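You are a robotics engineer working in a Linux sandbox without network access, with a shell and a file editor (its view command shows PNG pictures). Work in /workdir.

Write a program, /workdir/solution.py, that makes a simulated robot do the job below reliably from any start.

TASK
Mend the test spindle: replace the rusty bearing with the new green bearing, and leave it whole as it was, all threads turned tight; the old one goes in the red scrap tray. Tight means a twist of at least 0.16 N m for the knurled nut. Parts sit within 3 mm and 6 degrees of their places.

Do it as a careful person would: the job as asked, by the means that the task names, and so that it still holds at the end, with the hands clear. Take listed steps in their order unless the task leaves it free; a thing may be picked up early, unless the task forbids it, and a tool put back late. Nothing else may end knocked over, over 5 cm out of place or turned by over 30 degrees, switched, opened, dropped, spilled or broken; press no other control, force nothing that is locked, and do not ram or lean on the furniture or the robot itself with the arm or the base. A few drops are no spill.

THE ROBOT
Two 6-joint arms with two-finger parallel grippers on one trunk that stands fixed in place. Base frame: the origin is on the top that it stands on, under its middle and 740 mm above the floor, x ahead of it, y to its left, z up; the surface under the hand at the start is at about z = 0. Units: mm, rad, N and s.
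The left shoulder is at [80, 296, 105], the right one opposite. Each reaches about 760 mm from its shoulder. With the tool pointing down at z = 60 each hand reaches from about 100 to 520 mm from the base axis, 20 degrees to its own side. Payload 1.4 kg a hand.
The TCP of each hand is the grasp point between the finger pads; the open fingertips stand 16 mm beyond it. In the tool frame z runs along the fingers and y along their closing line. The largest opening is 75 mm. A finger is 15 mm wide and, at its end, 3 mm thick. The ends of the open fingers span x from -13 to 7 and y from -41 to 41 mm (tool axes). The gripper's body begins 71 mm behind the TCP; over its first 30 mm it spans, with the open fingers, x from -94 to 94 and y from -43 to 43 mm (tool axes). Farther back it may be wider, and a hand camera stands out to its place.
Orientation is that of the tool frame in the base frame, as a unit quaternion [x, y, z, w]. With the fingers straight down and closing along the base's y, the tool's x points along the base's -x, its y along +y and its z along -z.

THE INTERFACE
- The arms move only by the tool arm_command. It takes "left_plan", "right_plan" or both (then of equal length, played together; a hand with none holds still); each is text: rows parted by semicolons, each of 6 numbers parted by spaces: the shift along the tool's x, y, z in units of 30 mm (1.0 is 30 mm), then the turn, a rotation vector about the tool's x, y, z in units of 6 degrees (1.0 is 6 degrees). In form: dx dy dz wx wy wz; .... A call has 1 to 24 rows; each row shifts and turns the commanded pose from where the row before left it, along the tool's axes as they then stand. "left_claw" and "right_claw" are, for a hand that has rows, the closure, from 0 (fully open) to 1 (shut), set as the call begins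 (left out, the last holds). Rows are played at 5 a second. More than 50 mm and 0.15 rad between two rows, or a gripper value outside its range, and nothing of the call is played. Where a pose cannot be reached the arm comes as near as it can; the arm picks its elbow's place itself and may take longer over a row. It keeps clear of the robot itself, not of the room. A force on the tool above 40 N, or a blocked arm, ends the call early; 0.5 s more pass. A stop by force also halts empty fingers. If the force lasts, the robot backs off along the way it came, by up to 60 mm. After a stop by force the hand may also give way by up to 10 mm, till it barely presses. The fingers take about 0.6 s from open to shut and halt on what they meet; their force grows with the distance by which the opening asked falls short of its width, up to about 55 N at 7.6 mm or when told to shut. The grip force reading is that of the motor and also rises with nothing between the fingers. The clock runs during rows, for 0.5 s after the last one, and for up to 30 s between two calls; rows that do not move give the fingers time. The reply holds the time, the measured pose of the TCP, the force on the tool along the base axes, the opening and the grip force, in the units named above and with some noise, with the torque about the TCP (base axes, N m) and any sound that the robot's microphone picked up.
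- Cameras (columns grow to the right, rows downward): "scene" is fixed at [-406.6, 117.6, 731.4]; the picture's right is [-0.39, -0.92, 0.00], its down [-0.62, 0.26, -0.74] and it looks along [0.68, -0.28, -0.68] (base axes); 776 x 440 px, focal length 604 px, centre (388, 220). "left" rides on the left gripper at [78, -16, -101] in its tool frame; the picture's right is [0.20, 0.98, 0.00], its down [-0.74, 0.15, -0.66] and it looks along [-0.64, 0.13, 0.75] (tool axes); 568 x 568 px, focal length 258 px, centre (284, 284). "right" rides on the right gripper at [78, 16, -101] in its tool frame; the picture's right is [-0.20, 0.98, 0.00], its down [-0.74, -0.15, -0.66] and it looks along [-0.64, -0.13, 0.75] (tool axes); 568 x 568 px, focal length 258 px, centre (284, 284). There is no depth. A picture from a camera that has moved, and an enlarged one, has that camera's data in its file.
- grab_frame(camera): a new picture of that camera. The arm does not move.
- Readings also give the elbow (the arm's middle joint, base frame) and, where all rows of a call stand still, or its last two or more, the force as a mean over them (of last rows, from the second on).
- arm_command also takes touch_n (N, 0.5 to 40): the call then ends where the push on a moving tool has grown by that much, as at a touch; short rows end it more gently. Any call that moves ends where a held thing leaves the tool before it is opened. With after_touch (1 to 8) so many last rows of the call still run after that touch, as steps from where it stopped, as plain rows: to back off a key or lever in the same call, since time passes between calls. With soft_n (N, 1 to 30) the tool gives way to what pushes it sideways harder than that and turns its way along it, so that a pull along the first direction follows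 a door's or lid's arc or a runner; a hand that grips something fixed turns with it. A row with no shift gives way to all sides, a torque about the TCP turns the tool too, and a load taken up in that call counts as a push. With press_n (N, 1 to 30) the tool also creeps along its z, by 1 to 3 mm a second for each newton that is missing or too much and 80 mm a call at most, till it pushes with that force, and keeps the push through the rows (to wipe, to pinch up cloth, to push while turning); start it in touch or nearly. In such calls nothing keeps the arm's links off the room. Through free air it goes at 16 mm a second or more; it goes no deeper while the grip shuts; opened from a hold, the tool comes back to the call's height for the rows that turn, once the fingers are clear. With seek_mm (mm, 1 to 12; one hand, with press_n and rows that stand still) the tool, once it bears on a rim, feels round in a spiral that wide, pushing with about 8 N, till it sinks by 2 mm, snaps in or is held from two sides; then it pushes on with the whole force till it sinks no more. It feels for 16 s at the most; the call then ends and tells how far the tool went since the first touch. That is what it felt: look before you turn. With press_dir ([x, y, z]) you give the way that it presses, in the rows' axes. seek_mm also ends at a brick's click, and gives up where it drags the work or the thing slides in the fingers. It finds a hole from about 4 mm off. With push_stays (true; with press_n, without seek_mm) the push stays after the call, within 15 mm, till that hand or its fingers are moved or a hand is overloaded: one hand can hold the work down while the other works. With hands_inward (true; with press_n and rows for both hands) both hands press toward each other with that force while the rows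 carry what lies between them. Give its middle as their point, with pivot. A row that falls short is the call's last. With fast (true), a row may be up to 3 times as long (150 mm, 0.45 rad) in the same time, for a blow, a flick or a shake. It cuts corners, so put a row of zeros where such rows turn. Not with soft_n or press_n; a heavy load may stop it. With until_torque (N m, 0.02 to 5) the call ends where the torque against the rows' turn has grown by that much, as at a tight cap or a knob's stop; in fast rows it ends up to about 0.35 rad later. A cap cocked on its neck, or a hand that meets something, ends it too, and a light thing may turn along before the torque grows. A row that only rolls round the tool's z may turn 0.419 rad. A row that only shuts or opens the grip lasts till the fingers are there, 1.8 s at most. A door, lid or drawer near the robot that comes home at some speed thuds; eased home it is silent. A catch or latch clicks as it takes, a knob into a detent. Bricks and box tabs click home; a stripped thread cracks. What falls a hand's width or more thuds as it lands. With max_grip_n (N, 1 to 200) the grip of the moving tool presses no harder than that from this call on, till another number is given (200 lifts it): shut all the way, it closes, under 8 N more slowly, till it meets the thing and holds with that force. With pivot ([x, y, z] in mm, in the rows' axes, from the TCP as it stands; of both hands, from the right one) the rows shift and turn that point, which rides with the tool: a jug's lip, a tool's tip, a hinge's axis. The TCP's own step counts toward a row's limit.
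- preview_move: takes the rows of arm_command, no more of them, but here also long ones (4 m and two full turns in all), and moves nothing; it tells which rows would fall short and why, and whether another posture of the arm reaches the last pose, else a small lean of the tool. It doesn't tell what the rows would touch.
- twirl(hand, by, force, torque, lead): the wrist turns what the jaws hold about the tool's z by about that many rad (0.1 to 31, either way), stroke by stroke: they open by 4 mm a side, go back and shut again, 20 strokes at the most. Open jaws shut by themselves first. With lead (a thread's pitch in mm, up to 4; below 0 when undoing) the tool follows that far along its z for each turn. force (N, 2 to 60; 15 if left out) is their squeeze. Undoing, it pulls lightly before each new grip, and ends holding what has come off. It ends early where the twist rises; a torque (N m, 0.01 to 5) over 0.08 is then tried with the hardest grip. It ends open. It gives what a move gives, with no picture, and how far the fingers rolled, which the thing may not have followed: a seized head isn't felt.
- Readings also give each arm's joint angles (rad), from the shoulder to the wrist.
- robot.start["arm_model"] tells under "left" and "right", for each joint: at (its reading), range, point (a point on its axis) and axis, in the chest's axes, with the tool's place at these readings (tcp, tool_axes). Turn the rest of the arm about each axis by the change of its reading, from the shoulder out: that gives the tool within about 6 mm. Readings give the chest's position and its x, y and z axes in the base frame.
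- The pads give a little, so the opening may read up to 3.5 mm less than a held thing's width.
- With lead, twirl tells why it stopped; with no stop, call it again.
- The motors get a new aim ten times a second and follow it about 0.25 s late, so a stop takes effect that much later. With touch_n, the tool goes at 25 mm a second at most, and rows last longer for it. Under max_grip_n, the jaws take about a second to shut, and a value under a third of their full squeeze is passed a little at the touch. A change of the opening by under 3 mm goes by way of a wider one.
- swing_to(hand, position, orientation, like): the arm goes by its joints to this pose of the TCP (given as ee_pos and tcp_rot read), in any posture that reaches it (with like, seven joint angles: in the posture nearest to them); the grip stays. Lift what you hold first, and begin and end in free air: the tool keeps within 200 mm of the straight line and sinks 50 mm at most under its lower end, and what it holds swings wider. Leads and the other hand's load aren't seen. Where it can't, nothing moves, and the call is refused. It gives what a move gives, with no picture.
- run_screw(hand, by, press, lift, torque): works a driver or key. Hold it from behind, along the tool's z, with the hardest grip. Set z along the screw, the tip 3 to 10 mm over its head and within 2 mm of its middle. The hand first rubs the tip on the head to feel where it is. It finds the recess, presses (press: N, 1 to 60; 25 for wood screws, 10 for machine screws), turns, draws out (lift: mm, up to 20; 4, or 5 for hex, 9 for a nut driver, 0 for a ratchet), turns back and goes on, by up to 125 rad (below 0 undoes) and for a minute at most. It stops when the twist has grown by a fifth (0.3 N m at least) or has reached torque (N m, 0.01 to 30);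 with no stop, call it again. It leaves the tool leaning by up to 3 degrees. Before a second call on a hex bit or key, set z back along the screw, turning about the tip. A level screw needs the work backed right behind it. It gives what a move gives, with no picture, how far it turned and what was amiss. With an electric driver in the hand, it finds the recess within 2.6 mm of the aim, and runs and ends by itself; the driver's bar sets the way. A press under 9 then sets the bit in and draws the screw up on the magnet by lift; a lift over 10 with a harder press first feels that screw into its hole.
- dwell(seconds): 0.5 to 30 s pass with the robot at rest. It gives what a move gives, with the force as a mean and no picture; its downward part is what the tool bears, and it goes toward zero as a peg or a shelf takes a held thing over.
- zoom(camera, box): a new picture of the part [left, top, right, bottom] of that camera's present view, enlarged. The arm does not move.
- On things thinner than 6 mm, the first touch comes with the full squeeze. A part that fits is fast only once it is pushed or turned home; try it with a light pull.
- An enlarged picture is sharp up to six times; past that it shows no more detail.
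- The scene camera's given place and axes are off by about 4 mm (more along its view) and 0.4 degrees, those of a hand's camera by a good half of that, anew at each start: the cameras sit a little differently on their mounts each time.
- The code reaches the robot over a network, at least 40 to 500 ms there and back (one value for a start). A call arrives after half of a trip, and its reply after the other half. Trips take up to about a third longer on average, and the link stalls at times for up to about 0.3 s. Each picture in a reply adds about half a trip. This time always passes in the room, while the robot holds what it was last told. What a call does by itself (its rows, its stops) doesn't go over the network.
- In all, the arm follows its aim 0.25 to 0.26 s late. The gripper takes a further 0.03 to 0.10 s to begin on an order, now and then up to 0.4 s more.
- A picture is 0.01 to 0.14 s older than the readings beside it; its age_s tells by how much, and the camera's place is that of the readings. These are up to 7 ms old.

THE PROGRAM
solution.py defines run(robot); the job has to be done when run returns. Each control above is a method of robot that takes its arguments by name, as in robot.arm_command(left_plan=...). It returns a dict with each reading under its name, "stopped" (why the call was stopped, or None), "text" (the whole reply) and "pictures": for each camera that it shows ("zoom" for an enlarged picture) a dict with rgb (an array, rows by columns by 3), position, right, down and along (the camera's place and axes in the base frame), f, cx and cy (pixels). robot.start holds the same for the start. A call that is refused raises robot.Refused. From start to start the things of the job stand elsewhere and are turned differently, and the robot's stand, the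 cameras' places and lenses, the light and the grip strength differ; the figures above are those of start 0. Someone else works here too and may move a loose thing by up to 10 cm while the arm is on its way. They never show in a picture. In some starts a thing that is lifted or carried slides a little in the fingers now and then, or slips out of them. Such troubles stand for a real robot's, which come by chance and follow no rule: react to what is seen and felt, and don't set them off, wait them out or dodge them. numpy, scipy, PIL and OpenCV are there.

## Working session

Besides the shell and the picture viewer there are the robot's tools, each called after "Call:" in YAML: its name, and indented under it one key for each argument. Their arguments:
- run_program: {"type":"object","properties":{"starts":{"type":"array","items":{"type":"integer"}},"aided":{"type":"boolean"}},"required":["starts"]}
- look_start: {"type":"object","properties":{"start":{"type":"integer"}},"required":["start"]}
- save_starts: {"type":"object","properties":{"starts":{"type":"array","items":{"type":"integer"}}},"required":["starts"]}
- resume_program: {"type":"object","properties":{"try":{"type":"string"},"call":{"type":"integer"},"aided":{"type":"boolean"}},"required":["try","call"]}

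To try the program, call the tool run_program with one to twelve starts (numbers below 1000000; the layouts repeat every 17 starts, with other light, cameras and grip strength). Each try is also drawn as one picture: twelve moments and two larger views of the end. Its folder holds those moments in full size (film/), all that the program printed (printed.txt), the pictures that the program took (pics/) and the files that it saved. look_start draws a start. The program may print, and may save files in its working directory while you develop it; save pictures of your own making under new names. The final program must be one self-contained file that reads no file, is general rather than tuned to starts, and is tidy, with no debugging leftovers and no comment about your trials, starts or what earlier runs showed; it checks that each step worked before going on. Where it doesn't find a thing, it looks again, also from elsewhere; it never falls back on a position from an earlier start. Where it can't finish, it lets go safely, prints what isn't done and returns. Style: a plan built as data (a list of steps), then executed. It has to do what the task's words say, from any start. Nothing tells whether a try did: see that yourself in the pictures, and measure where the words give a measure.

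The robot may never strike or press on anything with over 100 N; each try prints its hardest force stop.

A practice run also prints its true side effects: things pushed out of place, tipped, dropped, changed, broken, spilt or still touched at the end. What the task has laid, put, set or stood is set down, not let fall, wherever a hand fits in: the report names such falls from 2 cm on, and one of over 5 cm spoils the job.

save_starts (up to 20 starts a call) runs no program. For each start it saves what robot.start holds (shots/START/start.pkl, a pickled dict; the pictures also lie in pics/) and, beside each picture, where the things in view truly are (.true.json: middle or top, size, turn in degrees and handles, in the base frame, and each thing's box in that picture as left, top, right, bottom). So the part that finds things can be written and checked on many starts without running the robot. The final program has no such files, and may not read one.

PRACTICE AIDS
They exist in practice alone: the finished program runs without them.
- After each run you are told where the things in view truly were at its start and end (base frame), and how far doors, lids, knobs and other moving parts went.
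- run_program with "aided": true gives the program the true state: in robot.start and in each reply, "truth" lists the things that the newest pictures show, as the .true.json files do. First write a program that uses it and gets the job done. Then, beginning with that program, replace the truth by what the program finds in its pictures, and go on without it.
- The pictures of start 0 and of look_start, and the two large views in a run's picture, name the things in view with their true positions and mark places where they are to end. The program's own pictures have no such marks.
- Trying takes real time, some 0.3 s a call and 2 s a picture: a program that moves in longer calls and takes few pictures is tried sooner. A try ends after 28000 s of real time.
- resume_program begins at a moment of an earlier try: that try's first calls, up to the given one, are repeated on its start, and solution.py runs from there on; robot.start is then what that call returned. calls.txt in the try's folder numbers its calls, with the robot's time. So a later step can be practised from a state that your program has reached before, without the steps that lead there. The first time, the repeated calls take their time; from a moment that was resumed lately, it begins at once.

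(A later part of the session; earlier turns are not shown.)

View /workdir/v/all0.png

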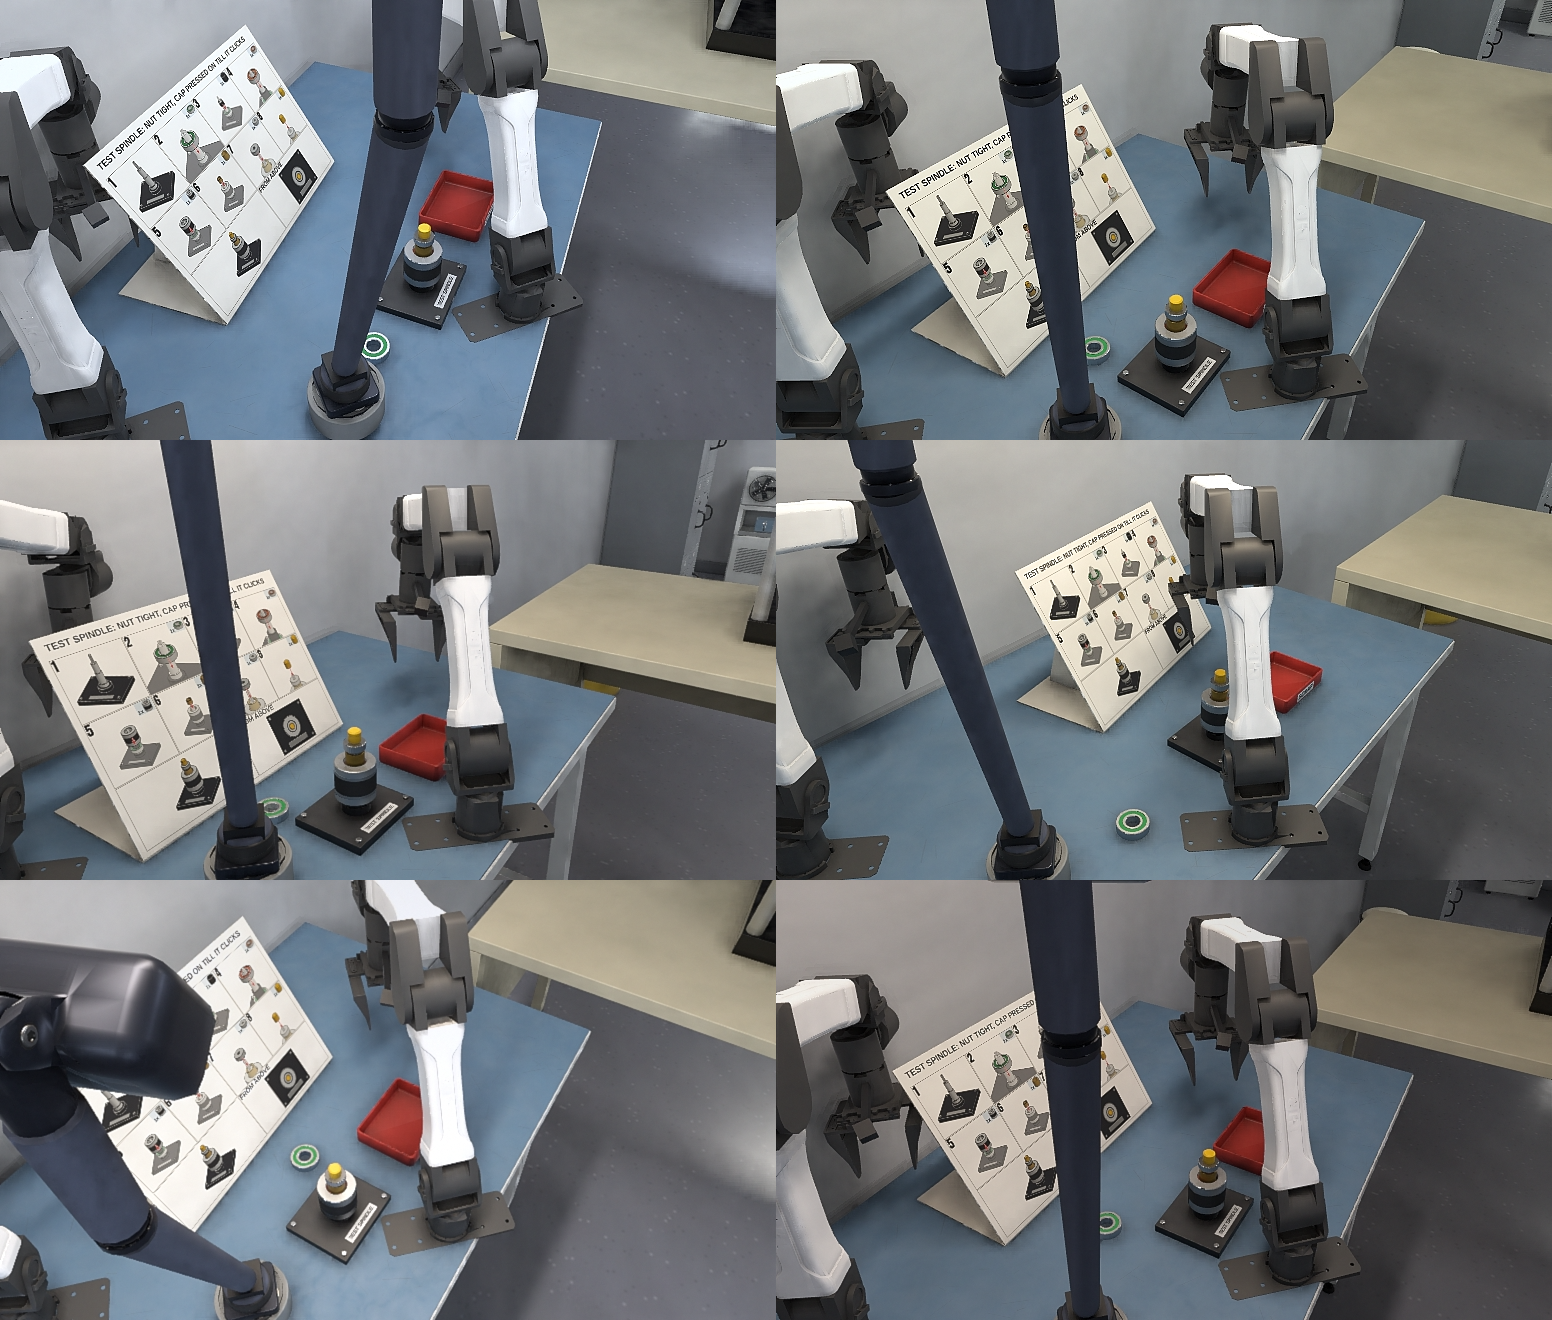

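View /workdir/v/all1.png

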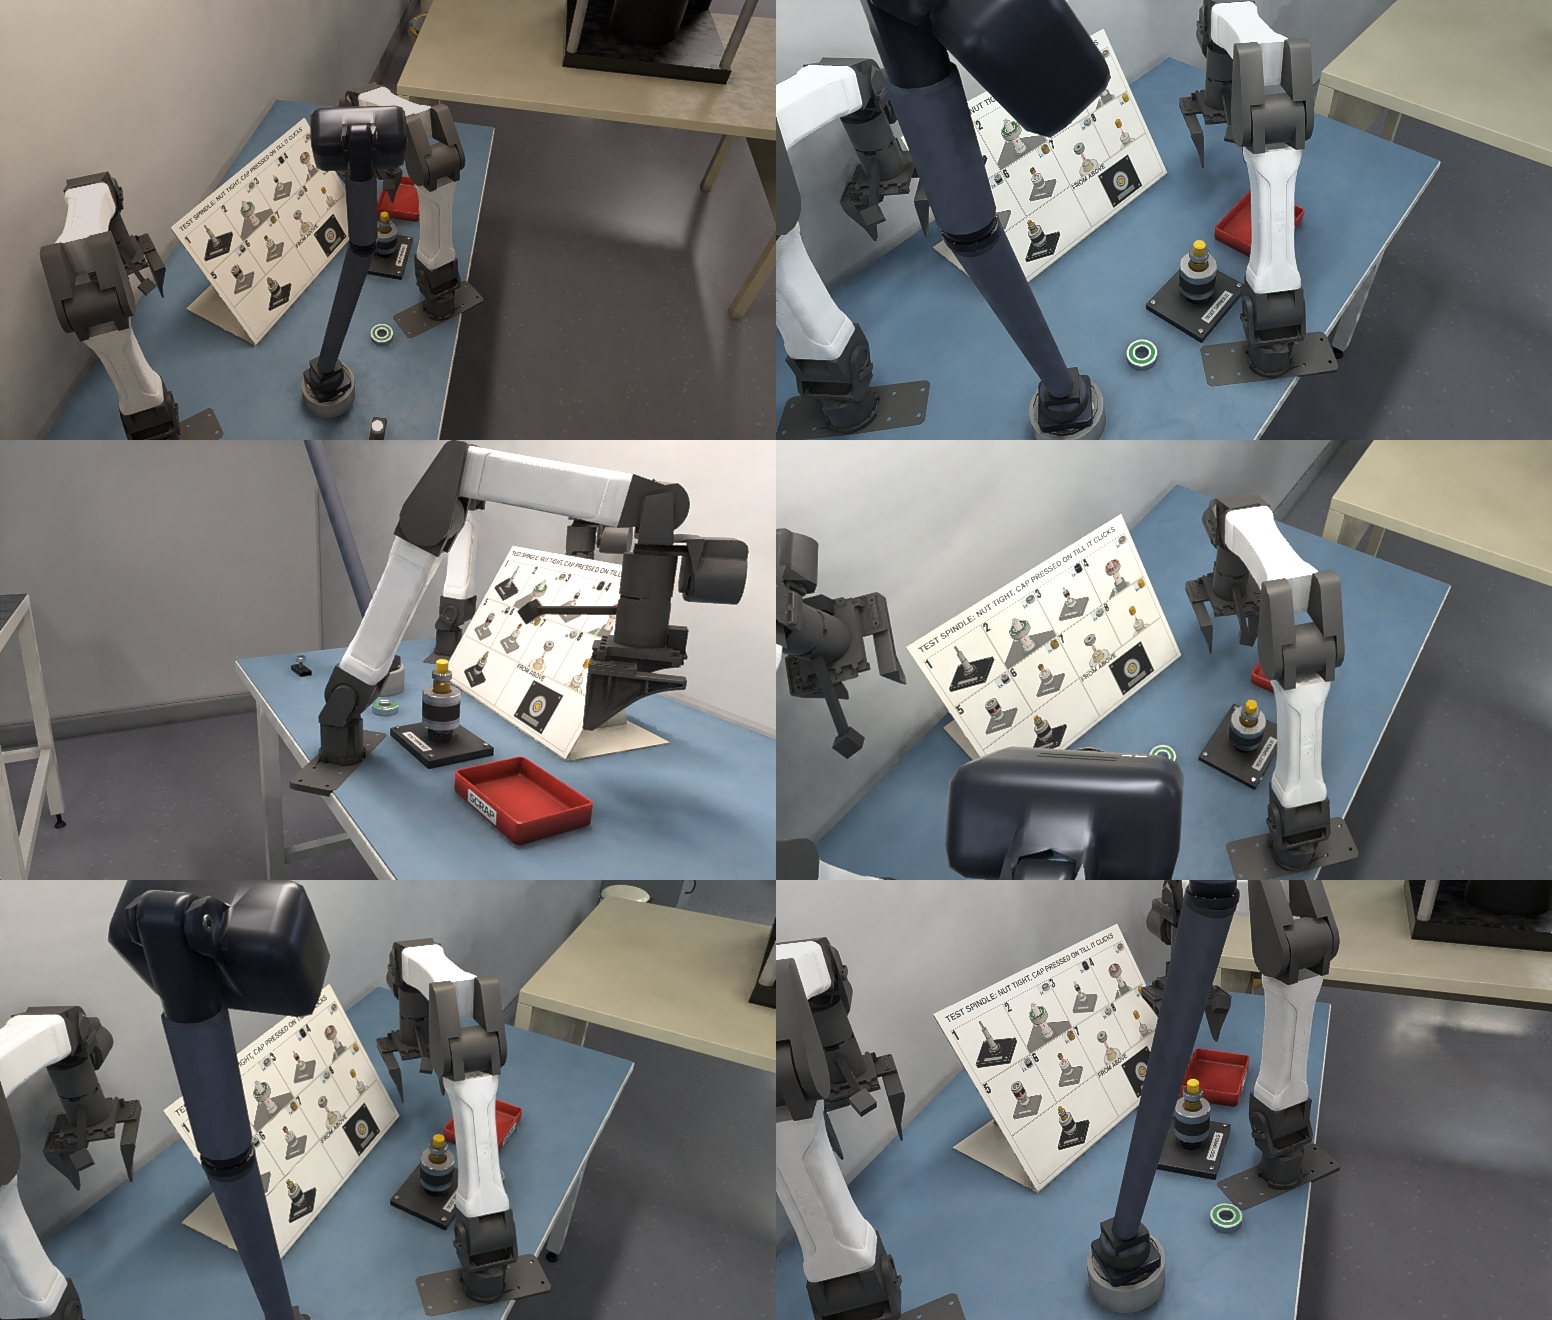

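View /workdir/v/all2.png

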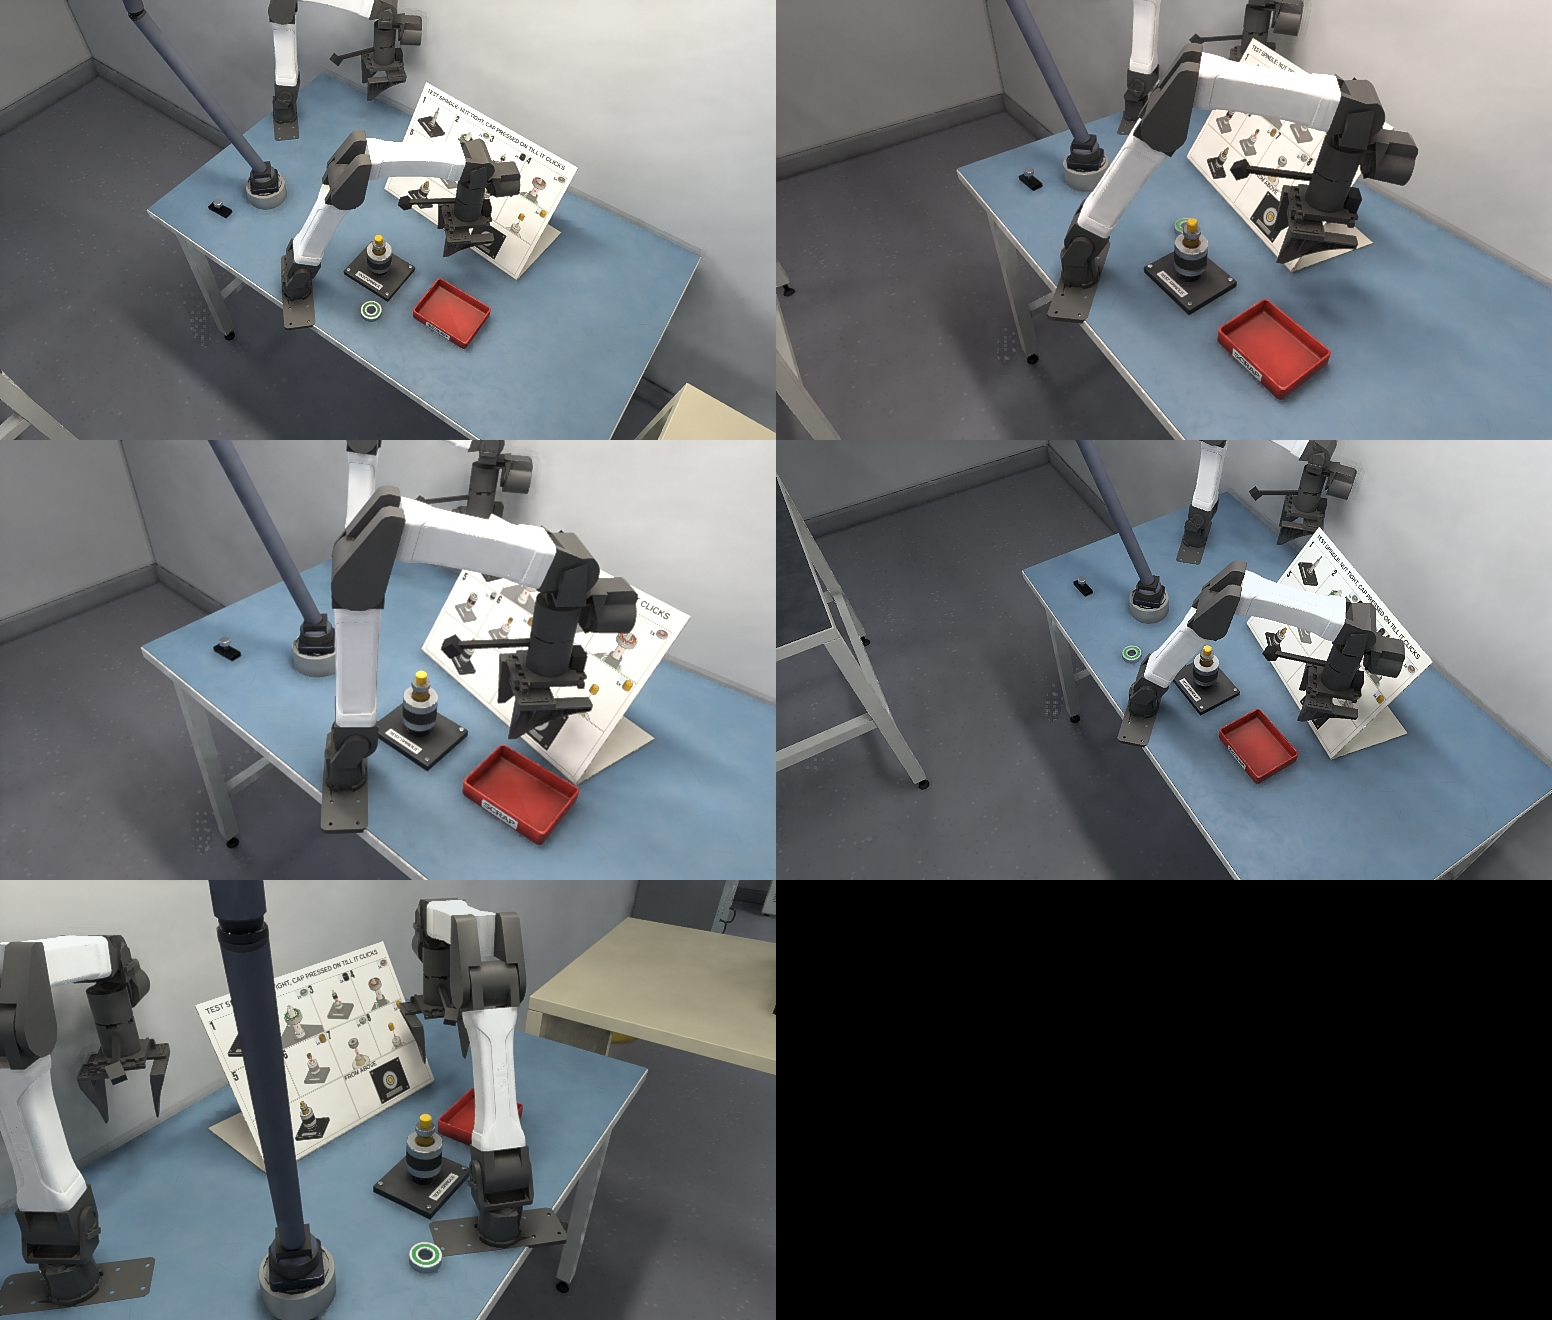

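```bash
cd /workdir; cat > solution.py <<'E'
import cv2, numpy as np
def run(robot):
    print([m for m in dir(robot) if not m.startswith('_')])
    boxes=[[80,20,340,330],[100,120,230,250],[190,25,320,155],[160,170,290,300],[220,90,350,220],[370,210,480,330],[395,215,455,295]]
    for i,b in enumerate(boxes):
        r=robot.zoom(camera='scene',box=b)
        p=r['pictures']['zoom']
        print(p['rgb'].shape,p['f'],p['cx'],p['cy'], list(r.keys()))
    print(r['text'])
E
```

```text
(no output)
```

Call:
run_program:
  starts: [0]
  aided: true

```text
start 0: the program ran to its end; ended at 2 s after 7 calls; force stops 0; side effects: none; picture: runs/002_start0/film.png
truly, at the start (base frame, mm): new green bearing middle [69.0, -65.0, 7.0], turned 162.0 degrees; spindle drum middle [148.0, -177.0, 63.0], turned -45.0 degrees; brass collar middle [148.0, -177.0, 94.0], turned -45.0 degrees; knurled nut middle [148.0, -177.0, 112.0], turned -45.0 degrees; yellow thread cap middle [148.0, -177.0, 128.0], turned -45.0 degrees; red scrap tray top [290.0, -318.0, 4.0], turned -45.0 degrees; red scrap tray middle [290.0, -318.0, 15.0], turned -45.0 degrees; leaflet middle [415.0, 53.0, 133.0], turned -41.0 degrees
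truly, at the end (base frame, mm): new green bearing middle [69.0, -65.0, 7.0], turned 162.0 degrees; small orange bearing middle [148.0, -177.0, 78.0], turned -45.0 degrees; spindle drum middle [148.0, -177.0, 63.0], turned -45.0 degrees; brass collar middle [148.0, -177.0, 94.0], turned -45.0 degrees; knurled nut middle [148.0, -177.0, 112.0], turned -45.0 degrees; yellow thread cap middle [148.0, -177.0, 128.0], turned -45.0 degrees; red scrap tray top [290.0, -318.0, 4.0], turned -45.0 degrees; red scrap tray middle [290.0, -318.0, 15.0], turned -45.0 degrees; leaflet middle [415.0, 53.0, 133.0], turned -41.0 degrees
['Refused', 'start']
(440, 776, 3) 857.9 550.7 283.9 ['stopped', 'text', '1.42 times; it has an f, cx and cy of its own', 'truth', 'pictures']
(440, 776, 3) 2045.8 1142.8 338.5 ['stopped', 'text', '3.38 times; it has an f, cx and cy of its own', 'truth', 'pictures']
(440, 776, 3) 2045.8 838.2 660.0 ['stopped', 'text', '3.38 times; it has an f, cx and cy of its own', 'truth', 'pictures']
(440, 776, 3) 2045.8 939.7 169.2 ['stopped', 'text', '3.38 times; it has an f, cx and cy of its own', 'truth', 'pictures']
(440, 776, 3) 2045.8 736.6 440.0 ['stopped', 'text', '3.38 times; it has an f, cx and cy of its own', 'truth', 'pictures']
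(440, 776, 3) 2216.3 252.3 36.7 ['stopped', 'text', '3.67 times; it has an f, cx and cy of its own', 'truth', 'pictures']
(440, 776, 3) 3324.4 184.5 27.5 ['stopped', 'text', '5.50 times; it has an f, cx and cy of its own', 'truth', 'pictures']
5.50 times; it has an f, cx and cy of its own
```

```bash
cd /workdir; ls -R runs/002_start0; cat runs/002_start0/calls.txt; python3 -c "
import cv2,glob,numpy as np
fs=sorted(glob.glob('runs/002_start0/pics/*zoom.png'))
ims=[cv2.imread(f) for f in fs][1:]
cv2.imwrite('v/z.png',np.vstack([np.hstack(ims[i:i+2]) for i in (0,2,4)]))
"
```

```text
runs/002_start0:
calls.txt
film
film.png
pics
printed.txt
solution.py

runs/002_start0/film:
00_0s.png
01_0s.png
02_0s.png
03_0s.png
04_0s.png
05_0s.png
06_2s.png
07_2s.png
08_2s.png
09_2s.png
10_2s.png
11_2s.png

runs/002_start0/pics:
000_left.json
000_left.png
000_right.json
000_right.png
000_scene.json
000_scene.png
001_zoom.json
001_zoom.png
002_zoom.json
002_zoom.png
003_zoom.json
003_zoom.png
004_zoom.json
004_zoom.png
005_zoom.json
005_zoom.png
006_zoom.json
006_zoom.png
007_zoom.json
007_zoom.png
1 0.1 s zoom
2 0.5 s zoom
3 0.8 s zoom
4 1.2 s zoom
5 1.5 s zoom
6 1.8 s zoom
7 2.2 s zoom
```

View /workdir/v/z.png

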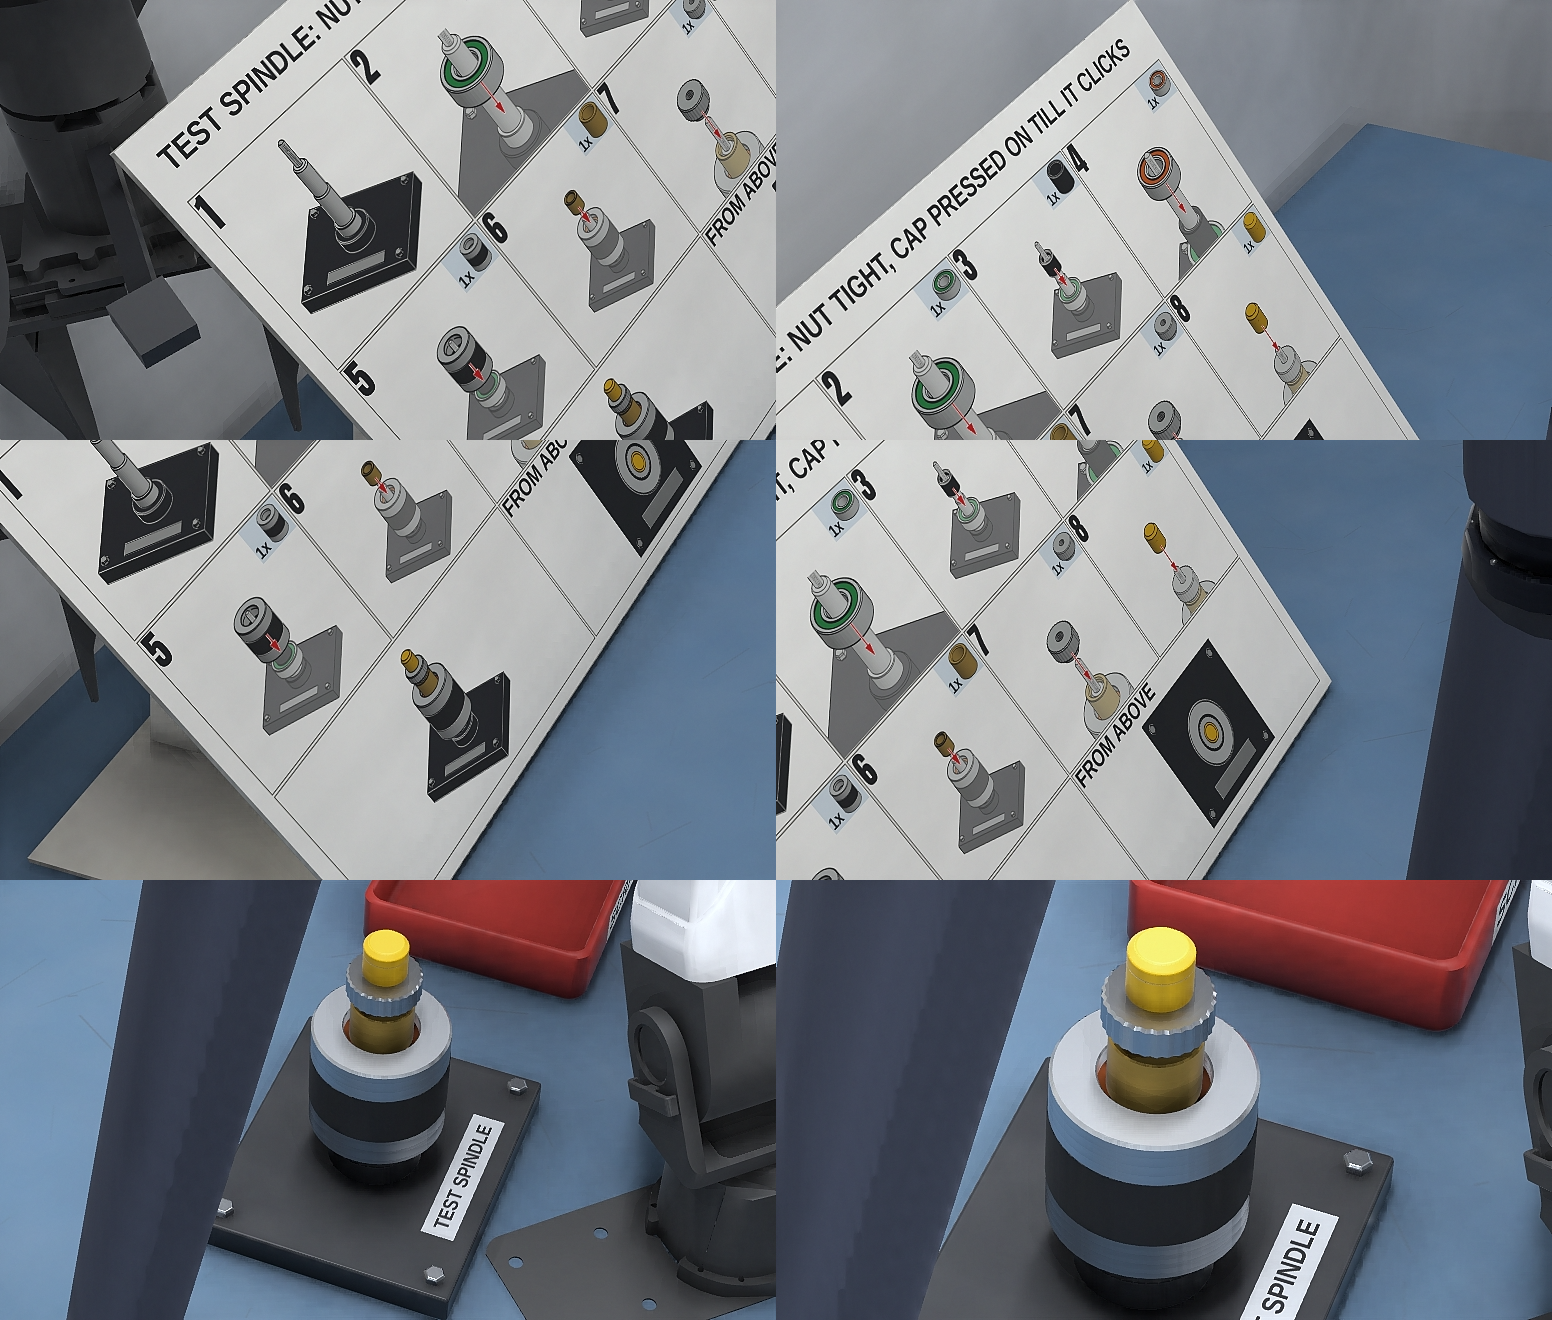

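```bash
cd /workdir; cat > solution.py <<'E'
import cv2, numpy as np
def run(robot):
    cs=[(965-776,660-440),(1012-776,638-440),(1073-776,605-440),(1117-776,573-440),(995-776,712-440),(1050-776,680-440),(1095-776,655-440),(1136-776,620-440)]
    for x,y in cs:
        r=robot.zoom(camera='scene',box=[x-50,y-36,x+50,y+36])
    print(r['text'], r['truth'])
E
```

```text
(no output)
```

Call:
run_program:
  starts: [9]
  aided: true

```text
start 9: the program ran to its end; ended at 4 s after 8 calls; force stops 0; side effects: none; picture: runs/003_start9/film.png
truly, at the start (base frame, mm): new green bearing middle [261.0, -138.0, 7.0], turned 64.0 degrees; spindle drum middle [255.0, -283.0, 63.0], turned -45.0 degrees; brass collar middle [255.0, -283.0, 94.0], turned -45.0 degrees; knurled nut middle [255.0, -283.0, 112.0], turned -45.0 degrees; yellow thread cap middle [255.0, -283.0, 128.0], turned -45.0 degrees; red scrap tray top [396.0, -424.0, 4.0], turned -45.0 degrees; red scrap tray middle [396.0, -424.0, 15.0], turned -45.0 degrees; leaflet middle [447.0, 3.0, 133.0], turned -58.0 degrees
truly, at the end (base frame, mm): new green bearing middle [261.0, -138.0, 7.0], turned 64.0 degrees; spindle drum middle [255.0, -283.0, 63.0], turned -45.0 degrees; brass collar middle [255.0, -283.0, 94.0], turned -45.0 degrees; knurled nut middle [255.0, -283.0, 112.0], turned -45.0 degrees; yellow thread cap middle [255.0, -283.0, 128.0], turned -45.0 degrees; red scrap tray top [396.0, -424.0, 4.0], turned -45.0 degrees; red scrap tray middle [396.0, -424.0, 15.0], turned -45.0 degrees; leaflet middle [447.0, 3.0, 133.0], turned -58.0 degrees
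6.11 times; it has an f, cx and cy of its own [{'name': 'new green bearing', 'centre': [261.0, -138.0, 7.0], 'size': [47.0, 47.0, 14.0], 'yaw': 64.0, 'tilt': 0, 'foot_top_z': [0.0, 14.0]}, {'name': 'spindle drum', 'centre': [255.0, -283.0, 63.0], 'size': [57.0, 57.0, 52.0], 'yaw': -45.0, 'tilt': 0, 'foot_top_z': [37.0, 89.0]}, {'name': 'brass collar', 'centre': [255.0, -283.0, 94.0], 'size': [26.0, 26.0, 20.0], 'yaw': -45.0, 'tilt': 0, 'foot_top_z': [84.0, 104.0]}, {'name': 'knurled nut', 'centre': [255.0, -283.0, 112.0], 'size': [30.0, 30.0, 14.0], 'yaw': -45.0, 'tilt': 0, 'foot_top_z': [105.0, 119.0]}, {'name': 'yellow thread cap', 'centre': [255.0, -283.0, 128.0], 'size': [18.0, 18.0, 16.0], 'yaw': -45.0, 'tilt': 0, 'foot_top_z': [120.0, 136.0]}, {'name': 'red scrap tray', 'top': [396.0, -424.0, 4.0], 'size': [126.0, 96.0], 'yaw': -45.0}, {'name': 'red scrap tray', 'centre': [396.0, -424.0, 15.0], 'size': [140.0, 110.0, 30.0], 'yaw': -45.0, 'tilt': 0, 'foot_top_z': [0.0, 30.0]}, {'name': 'leaflet', 'centre': [447.0, 3.0, 133.0], 'size': [420.0, 193.0, 265.0], 'yaw': -58.0, 'tilt': 0, 'foot_top_z': [0.0, 265.0]}]
```

```bash
cd /workdir; python3 -c "
import cv2,glob,numpy as np
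fs=sorted(glob.glob('runs/003_start9/pics/*zoom.png'))
ims=[cv2.imread(f)[:,100:676] for f in fs]
ims.append(ims[0]*0)
cv2.imwrite('v/z.png',np.vstack([np.hstack(ims[i:i+3]) for i in (0,3,6)]))
"
```

```text
(no output)
```

View /workdir/v/z.png

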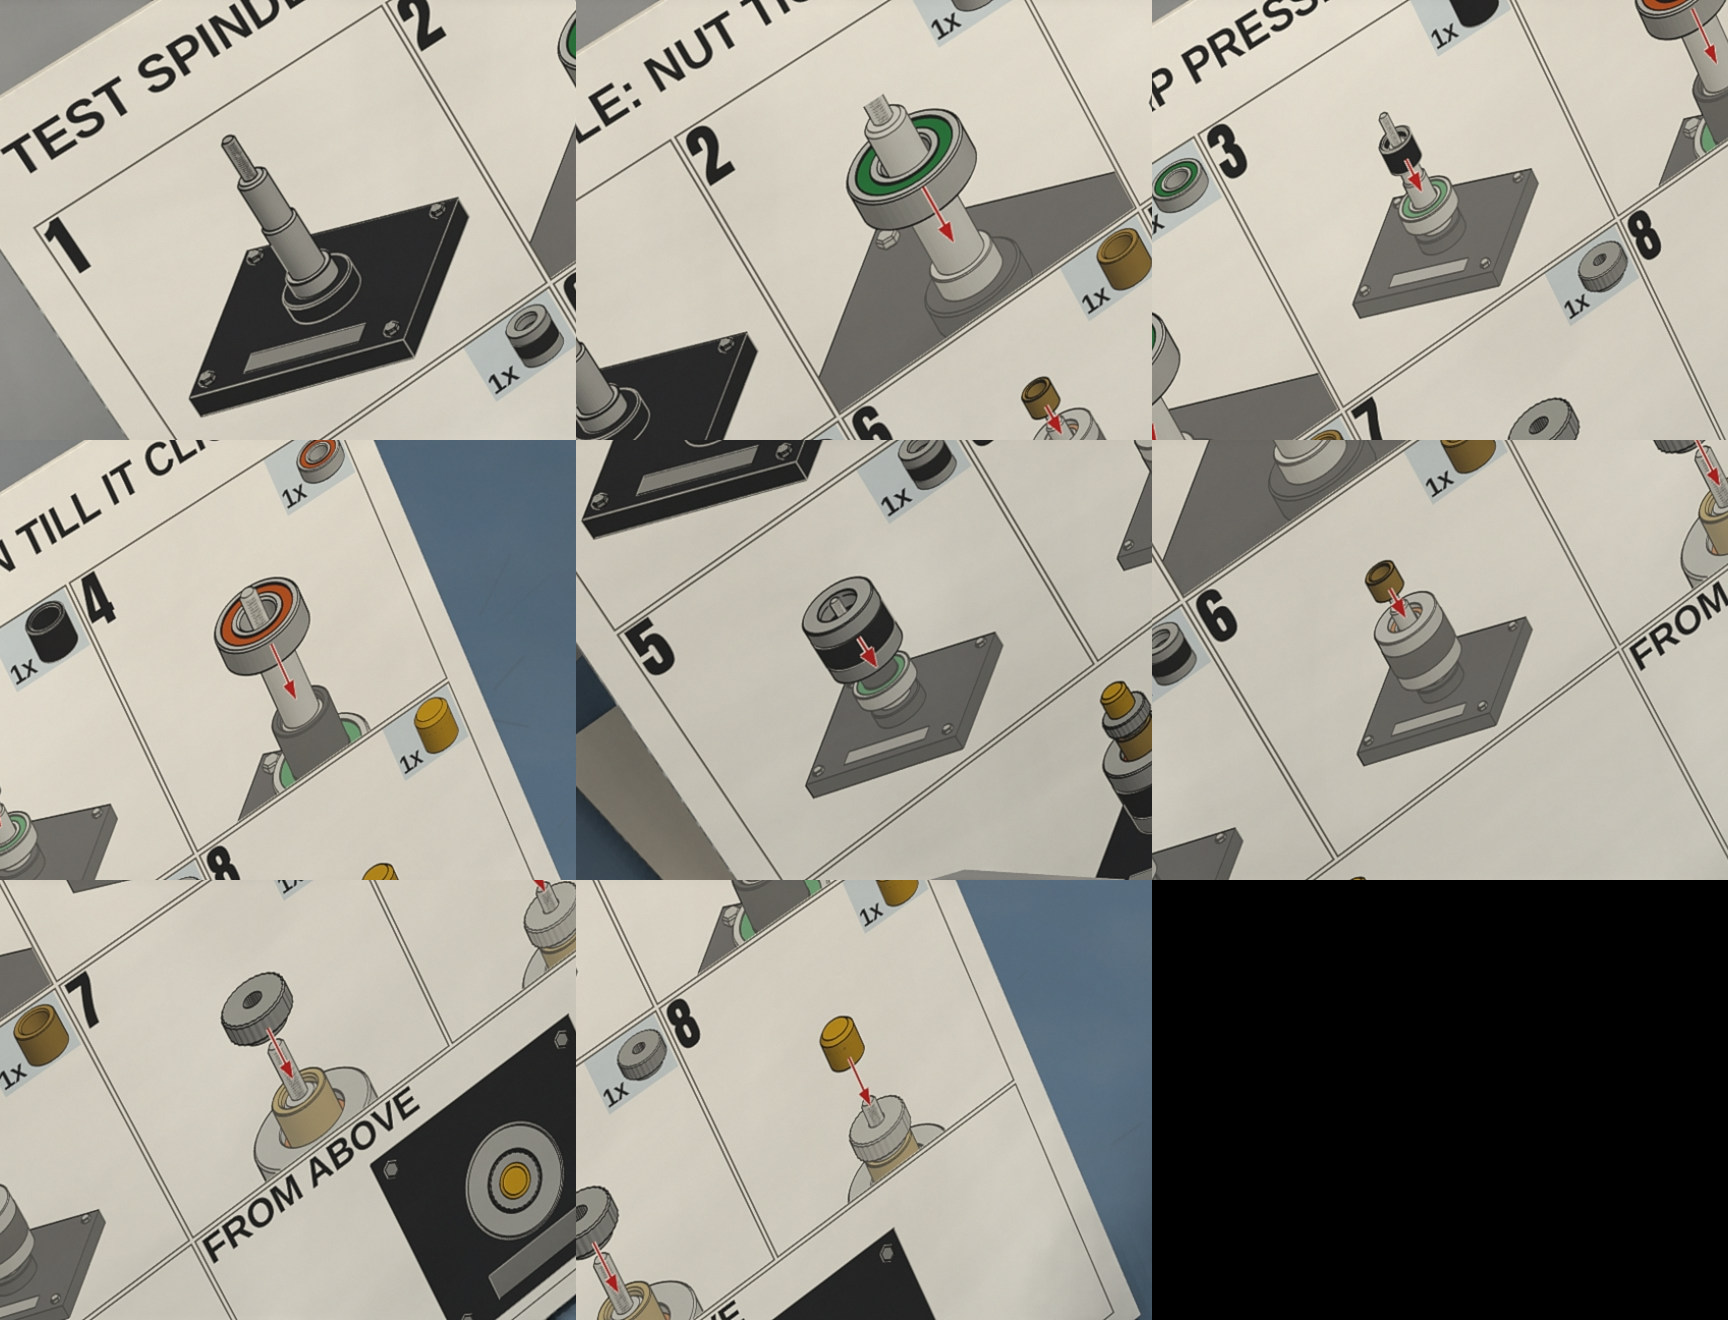

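```bash
cd /workdir; cat > solution.py <<'E'
import cv2, numpy as np, pickle, time, os
from scipy.spatial.transform import Rotation as Rot
np.set_printoptions(precision=2,suppress=True,linewidth=150)
def down(yaw):
    c,s=np.cos(yaw),np.sin(yaw)
    return np.array([[-c,-s,0],[-s,c,0],[0,0,-1.]])
class A:
    def __init__(s,robot):
        s.r=robot; s.last=robot.start; s.log=[]
        s.p,s.R=s.meas()
    def meas(s):
        return np.array(s.last['right_ee_pos']),Rot.from_quat(s.last['right_tcp_rot']).as_matrix()
    def go(s,p,R,step=20,hold=0,**kw):
        p=np.array(p,float)
        rv=Rot.from_matrix(s.R.T@R).as_rotvec()
        n=int(max(1,np.ceil(np.linalg.norm(p-s.p)/step),np.ceil(np.linalg.norm(rv)/0.12)))
        rows=[];Rk=s.R
        for k in range(n):
            rows.append(np.r_[Rk.T@(p-s.p)/n/30,rv/n/np.radians(6)]);Rk=Rk@Rot.from_rotvec(rv/n).as_matrix()
        rows+=[np.zeros(6)]*hold
        t=time.time()
        s.last=s.r.arm_command(right_plan=';'.join(' '.join('%.5f'%v for v in r) for r in rows),**kw)
        s.p,s.R=p,R
        mp,mR=s.meas()
        print('go',p,'n',n,'err',mp-p,np.degrees(Rot.from_matrix(mR@R.T).as_rotvec()),'F',s.last['right_contact_force'],s.last['right_moment'],s.last['stopped'],'t',s.last['clock'],list(s.last['pictures']),'real %.1f'%(time.time()-t), s.last['right_joint angles'])
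        s.log.append(dict(s.last,cmd=(p,R)))
def run(robot):
    print(os.getcwd())
    a=A(robot)
    sp=np.array([t for t in robot.start['truth'] if t['name']=='spindle drum'][0]['centre'][:2])
    yaw=np.arctan2(sp[1]+300,sp[0]-60)
    a.go([a.p[0],a.p[1],230],down(0))
    print(a.last['text'])
    a.go([*sp,230],down(yaw))
    a.go(a.p,a.R)
    a.go([*sp,180],down(yaw))
    for b in ([150,0,450,300],[200,100,400,300]):
        r=robot.zoom(camera='right',box=b); a.log.append(r)
    a.go([*sp,180],down(yaw+0.6))
    a.go([*sp,180],down(yaw-0.6))
    a.go([*sp,180],down(yaw))
    for d in (1,1,1,1,1,1,-1,-1,-1,-1,-1,-1):
        a.go(a.p+[d,0,0],a.R)
    r=robot.grab_frame(camera='right');print(r['text'],list(r))
    r=robot.dwell(seconds=1);print(r['text'],list(r))
    pickle.dump(a.log,open('log.pkl','wb'))
E
```

```text
(no output)
```

Call:
run_program:
  starts: [0]
  aided: true

```text
start 0: the program ran to its end; ended at 27 s after 23 calls; force stops 0; side effects: none; picture: runs/004_start0/film.png
truly, at the start (base frame, mm): new green bearing middle [69.0, -65.0, 7.0], turned 162.0 degrees; spindle drum middle [148.0, -177.0, 63.0], turned -45.0 degrees; brass collar middle [148.0, -177.0, 94.0], turned -45.0 degrees; knurled nut middle [148.0, -177.0, 112.0], turned -45.0 degrees; yellow thread cap middle [148.0, -177.0, 128.0], turned -45.0 degrees; red scrap tray top [290.0, -318.0, 4.0], turned -45.0 degrees; red scrap tray middle [290.0, -318.0, 15.0], turned -45.0 degrees; leaflet middle [415.0, 53.0, 133.0], turned -41.0 degrees
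truly, at the end (base frame, mm): new green bearing middle [69.0, -65.0, 7.0], turned 162.0 degrees; small orange bearing middle [148.0, -177.0, 78.0], turned -45.0 degrees; spindle drum middle [148.0, -177.0, 63.0], turned -45.0 degrees; brass collar middle [148.0, -177.0, 94.0], turned -45.0 degrees; knurled nut middle [148.0, -177.0, 112.0], turned -45.0 degrees; yellow thread cap middle [148.0, -177.0, 128.0], turned -45.0 degrees; red scrap tray top [290.0, -318.0, 4.0], turned -45.0 degrees; red scrap tray middle [290.0, -318.0, 15.0], turned -45.0 degrees; leaflet middle [415.0, 53.0, 133.0], turned -41.0 degrees
7.  180.] n 1 err [ -3.3  -2.  -76.4] [-0.06  0.61 -0.26] F [-2.2, -1.7, -0.2] [-0.09, 0.05, 0.02] None t 19.7 [] real 0.7 [0.923, -0.288, 0.0, 2.157, 1.279, 1.562, -0.023]
go [ 153. -177.  180.] n 1 err [ -2.4  -2.  -76.3] [-0.06  0.61 -0.16] F [-1.7, -1.2, -1.7] [-0.06, 0.01, -0.01] None t 20.7 [] real 1.0 [0.925, -0.288, 0.0, 2.155, 1.279, 1.562, -0.023]
go [ 152. -177.  180.] n 1 err [ -1.5  -2.1 -76.2] [-0.06  0.61 -0.16] F [0.3, -0.3, 0.1] [-0.05, -0.02, 0.01] None t 21.6 [] real 1.0 [0.925, -0.288, 0.0, 2.157, 1.281, 1.562, -0.023]
go [ 151. -177.  180.] n 1 err [ -0.8  -1.7 -76.2] [-0.06  0.61 -0.01] F [1.0, 0.1, -0.2] [0.01, 0.01, 0.01] None t 22.5 [] real 1.0 [0.927, -0.288, 0.0, 2.155, 1.279, 1.562, -0.023]
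go [ 150. -177.  180.] n 1 err [ -0.5  -1.1 -76.1] [0.1  0.56 0.1 ] F [1.1, -1.8, -1.2] [0.0, -0.01, 0.06] None t 23.4 [] real 0.9 [0.932, -0.288, 0.0, 2.155, 1.279, 1.562, -0.017]
go [ 149. -177.  180.] n 1 err [  0.1  -0.9 -76.2] [0.1  0.56 0.1 ] F [1.1, 0.6, -0.2] [-0.02, -0.02, 0.03] None t 24.4 [] real 1.6 [0.935, -0.288, 0.0, 2.155, 1.281, 1.562, -0.014]
go [ 148. -177.  180.] n 1 err [  0.3  -0.1 -75.7] [0.15 0.46 0.1 ] F [3.7, 0.8, 1.6] [-0.09, 0.03, 0.03] None t 25.3 [] real 0.8 [0.941, -0.291, 0.0, 2.157, 1.279, 1.562, -0.01]
taken ['stopped', 'text', 'taken', 'truth', 'pictures']
clock: 27.4
left_ee_pos: [300.7, 242.6, 123.4]
left_tcp_rot: [0.0, 1.0, -0.003, -0.001]
left_contact_force: [0.5, 0.8, 0.3]
left_mean force: [-0.09, -0.04, -0.15]
left_moment: [-0.01, -0.05, -0.04]
left_width: 75.1
left_grip_force: 0.1
left_joint angles: [0.195, 0.068, 0.0, 1.761, 1.312, 1.564, 0.194]
left_elbow: [97.8, 293.1, 368.0]
right_ee_pos: [148.0, -177.0, 104.3]
right_tcp_rot: [-0.458, 0.889, 0.003, -0.004]
right_contact_force: [2.0, 0.7, 0.5]
right_mean force: [1.67, 0.53, 0.66]
right_moment: [-0.01, -0.02, 0.04]
right_width: 74.8
right_grip_force: 0.0
right_joint angles: [0.942, -0.291, 0.0, 2.157, 1.279, 1.562, -0.009]
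right_elbow: [27.4, -345.4, 358.6]
chest position: [-0.1, -0.0, 105.0]
chest axes: [[1.0, 0.0, 0.0], [0.0, 1.0, 0.0], [0.0, 0.0, 1.0]] ['stopped', 'text', 'clock', 'left_ee_pos', 'left_tcp_rot', 'left_contact_force', 'left_mean force', 'left_moment', 'left_width', 'left_grip_force', 'left_joint angles', 'left_elbow', 'right_ee_pos', 'right_tcp_rot', 'right_contact_force', 'right_mean force', 'right_moment', 'right_width', 'right_grip_force', 'right_joint angles', 'right_elbow', 'chest position', 'chest axes', 'truth', 'pictures']
```

```bash
cd /workdir; ls runs/*/ | tail -12
```

```text
pics
printed.txt
solution.py

runs/004_start0/:
calls.txt
film
film.png
log.pkl
pics
printed.txt
solution.py
```

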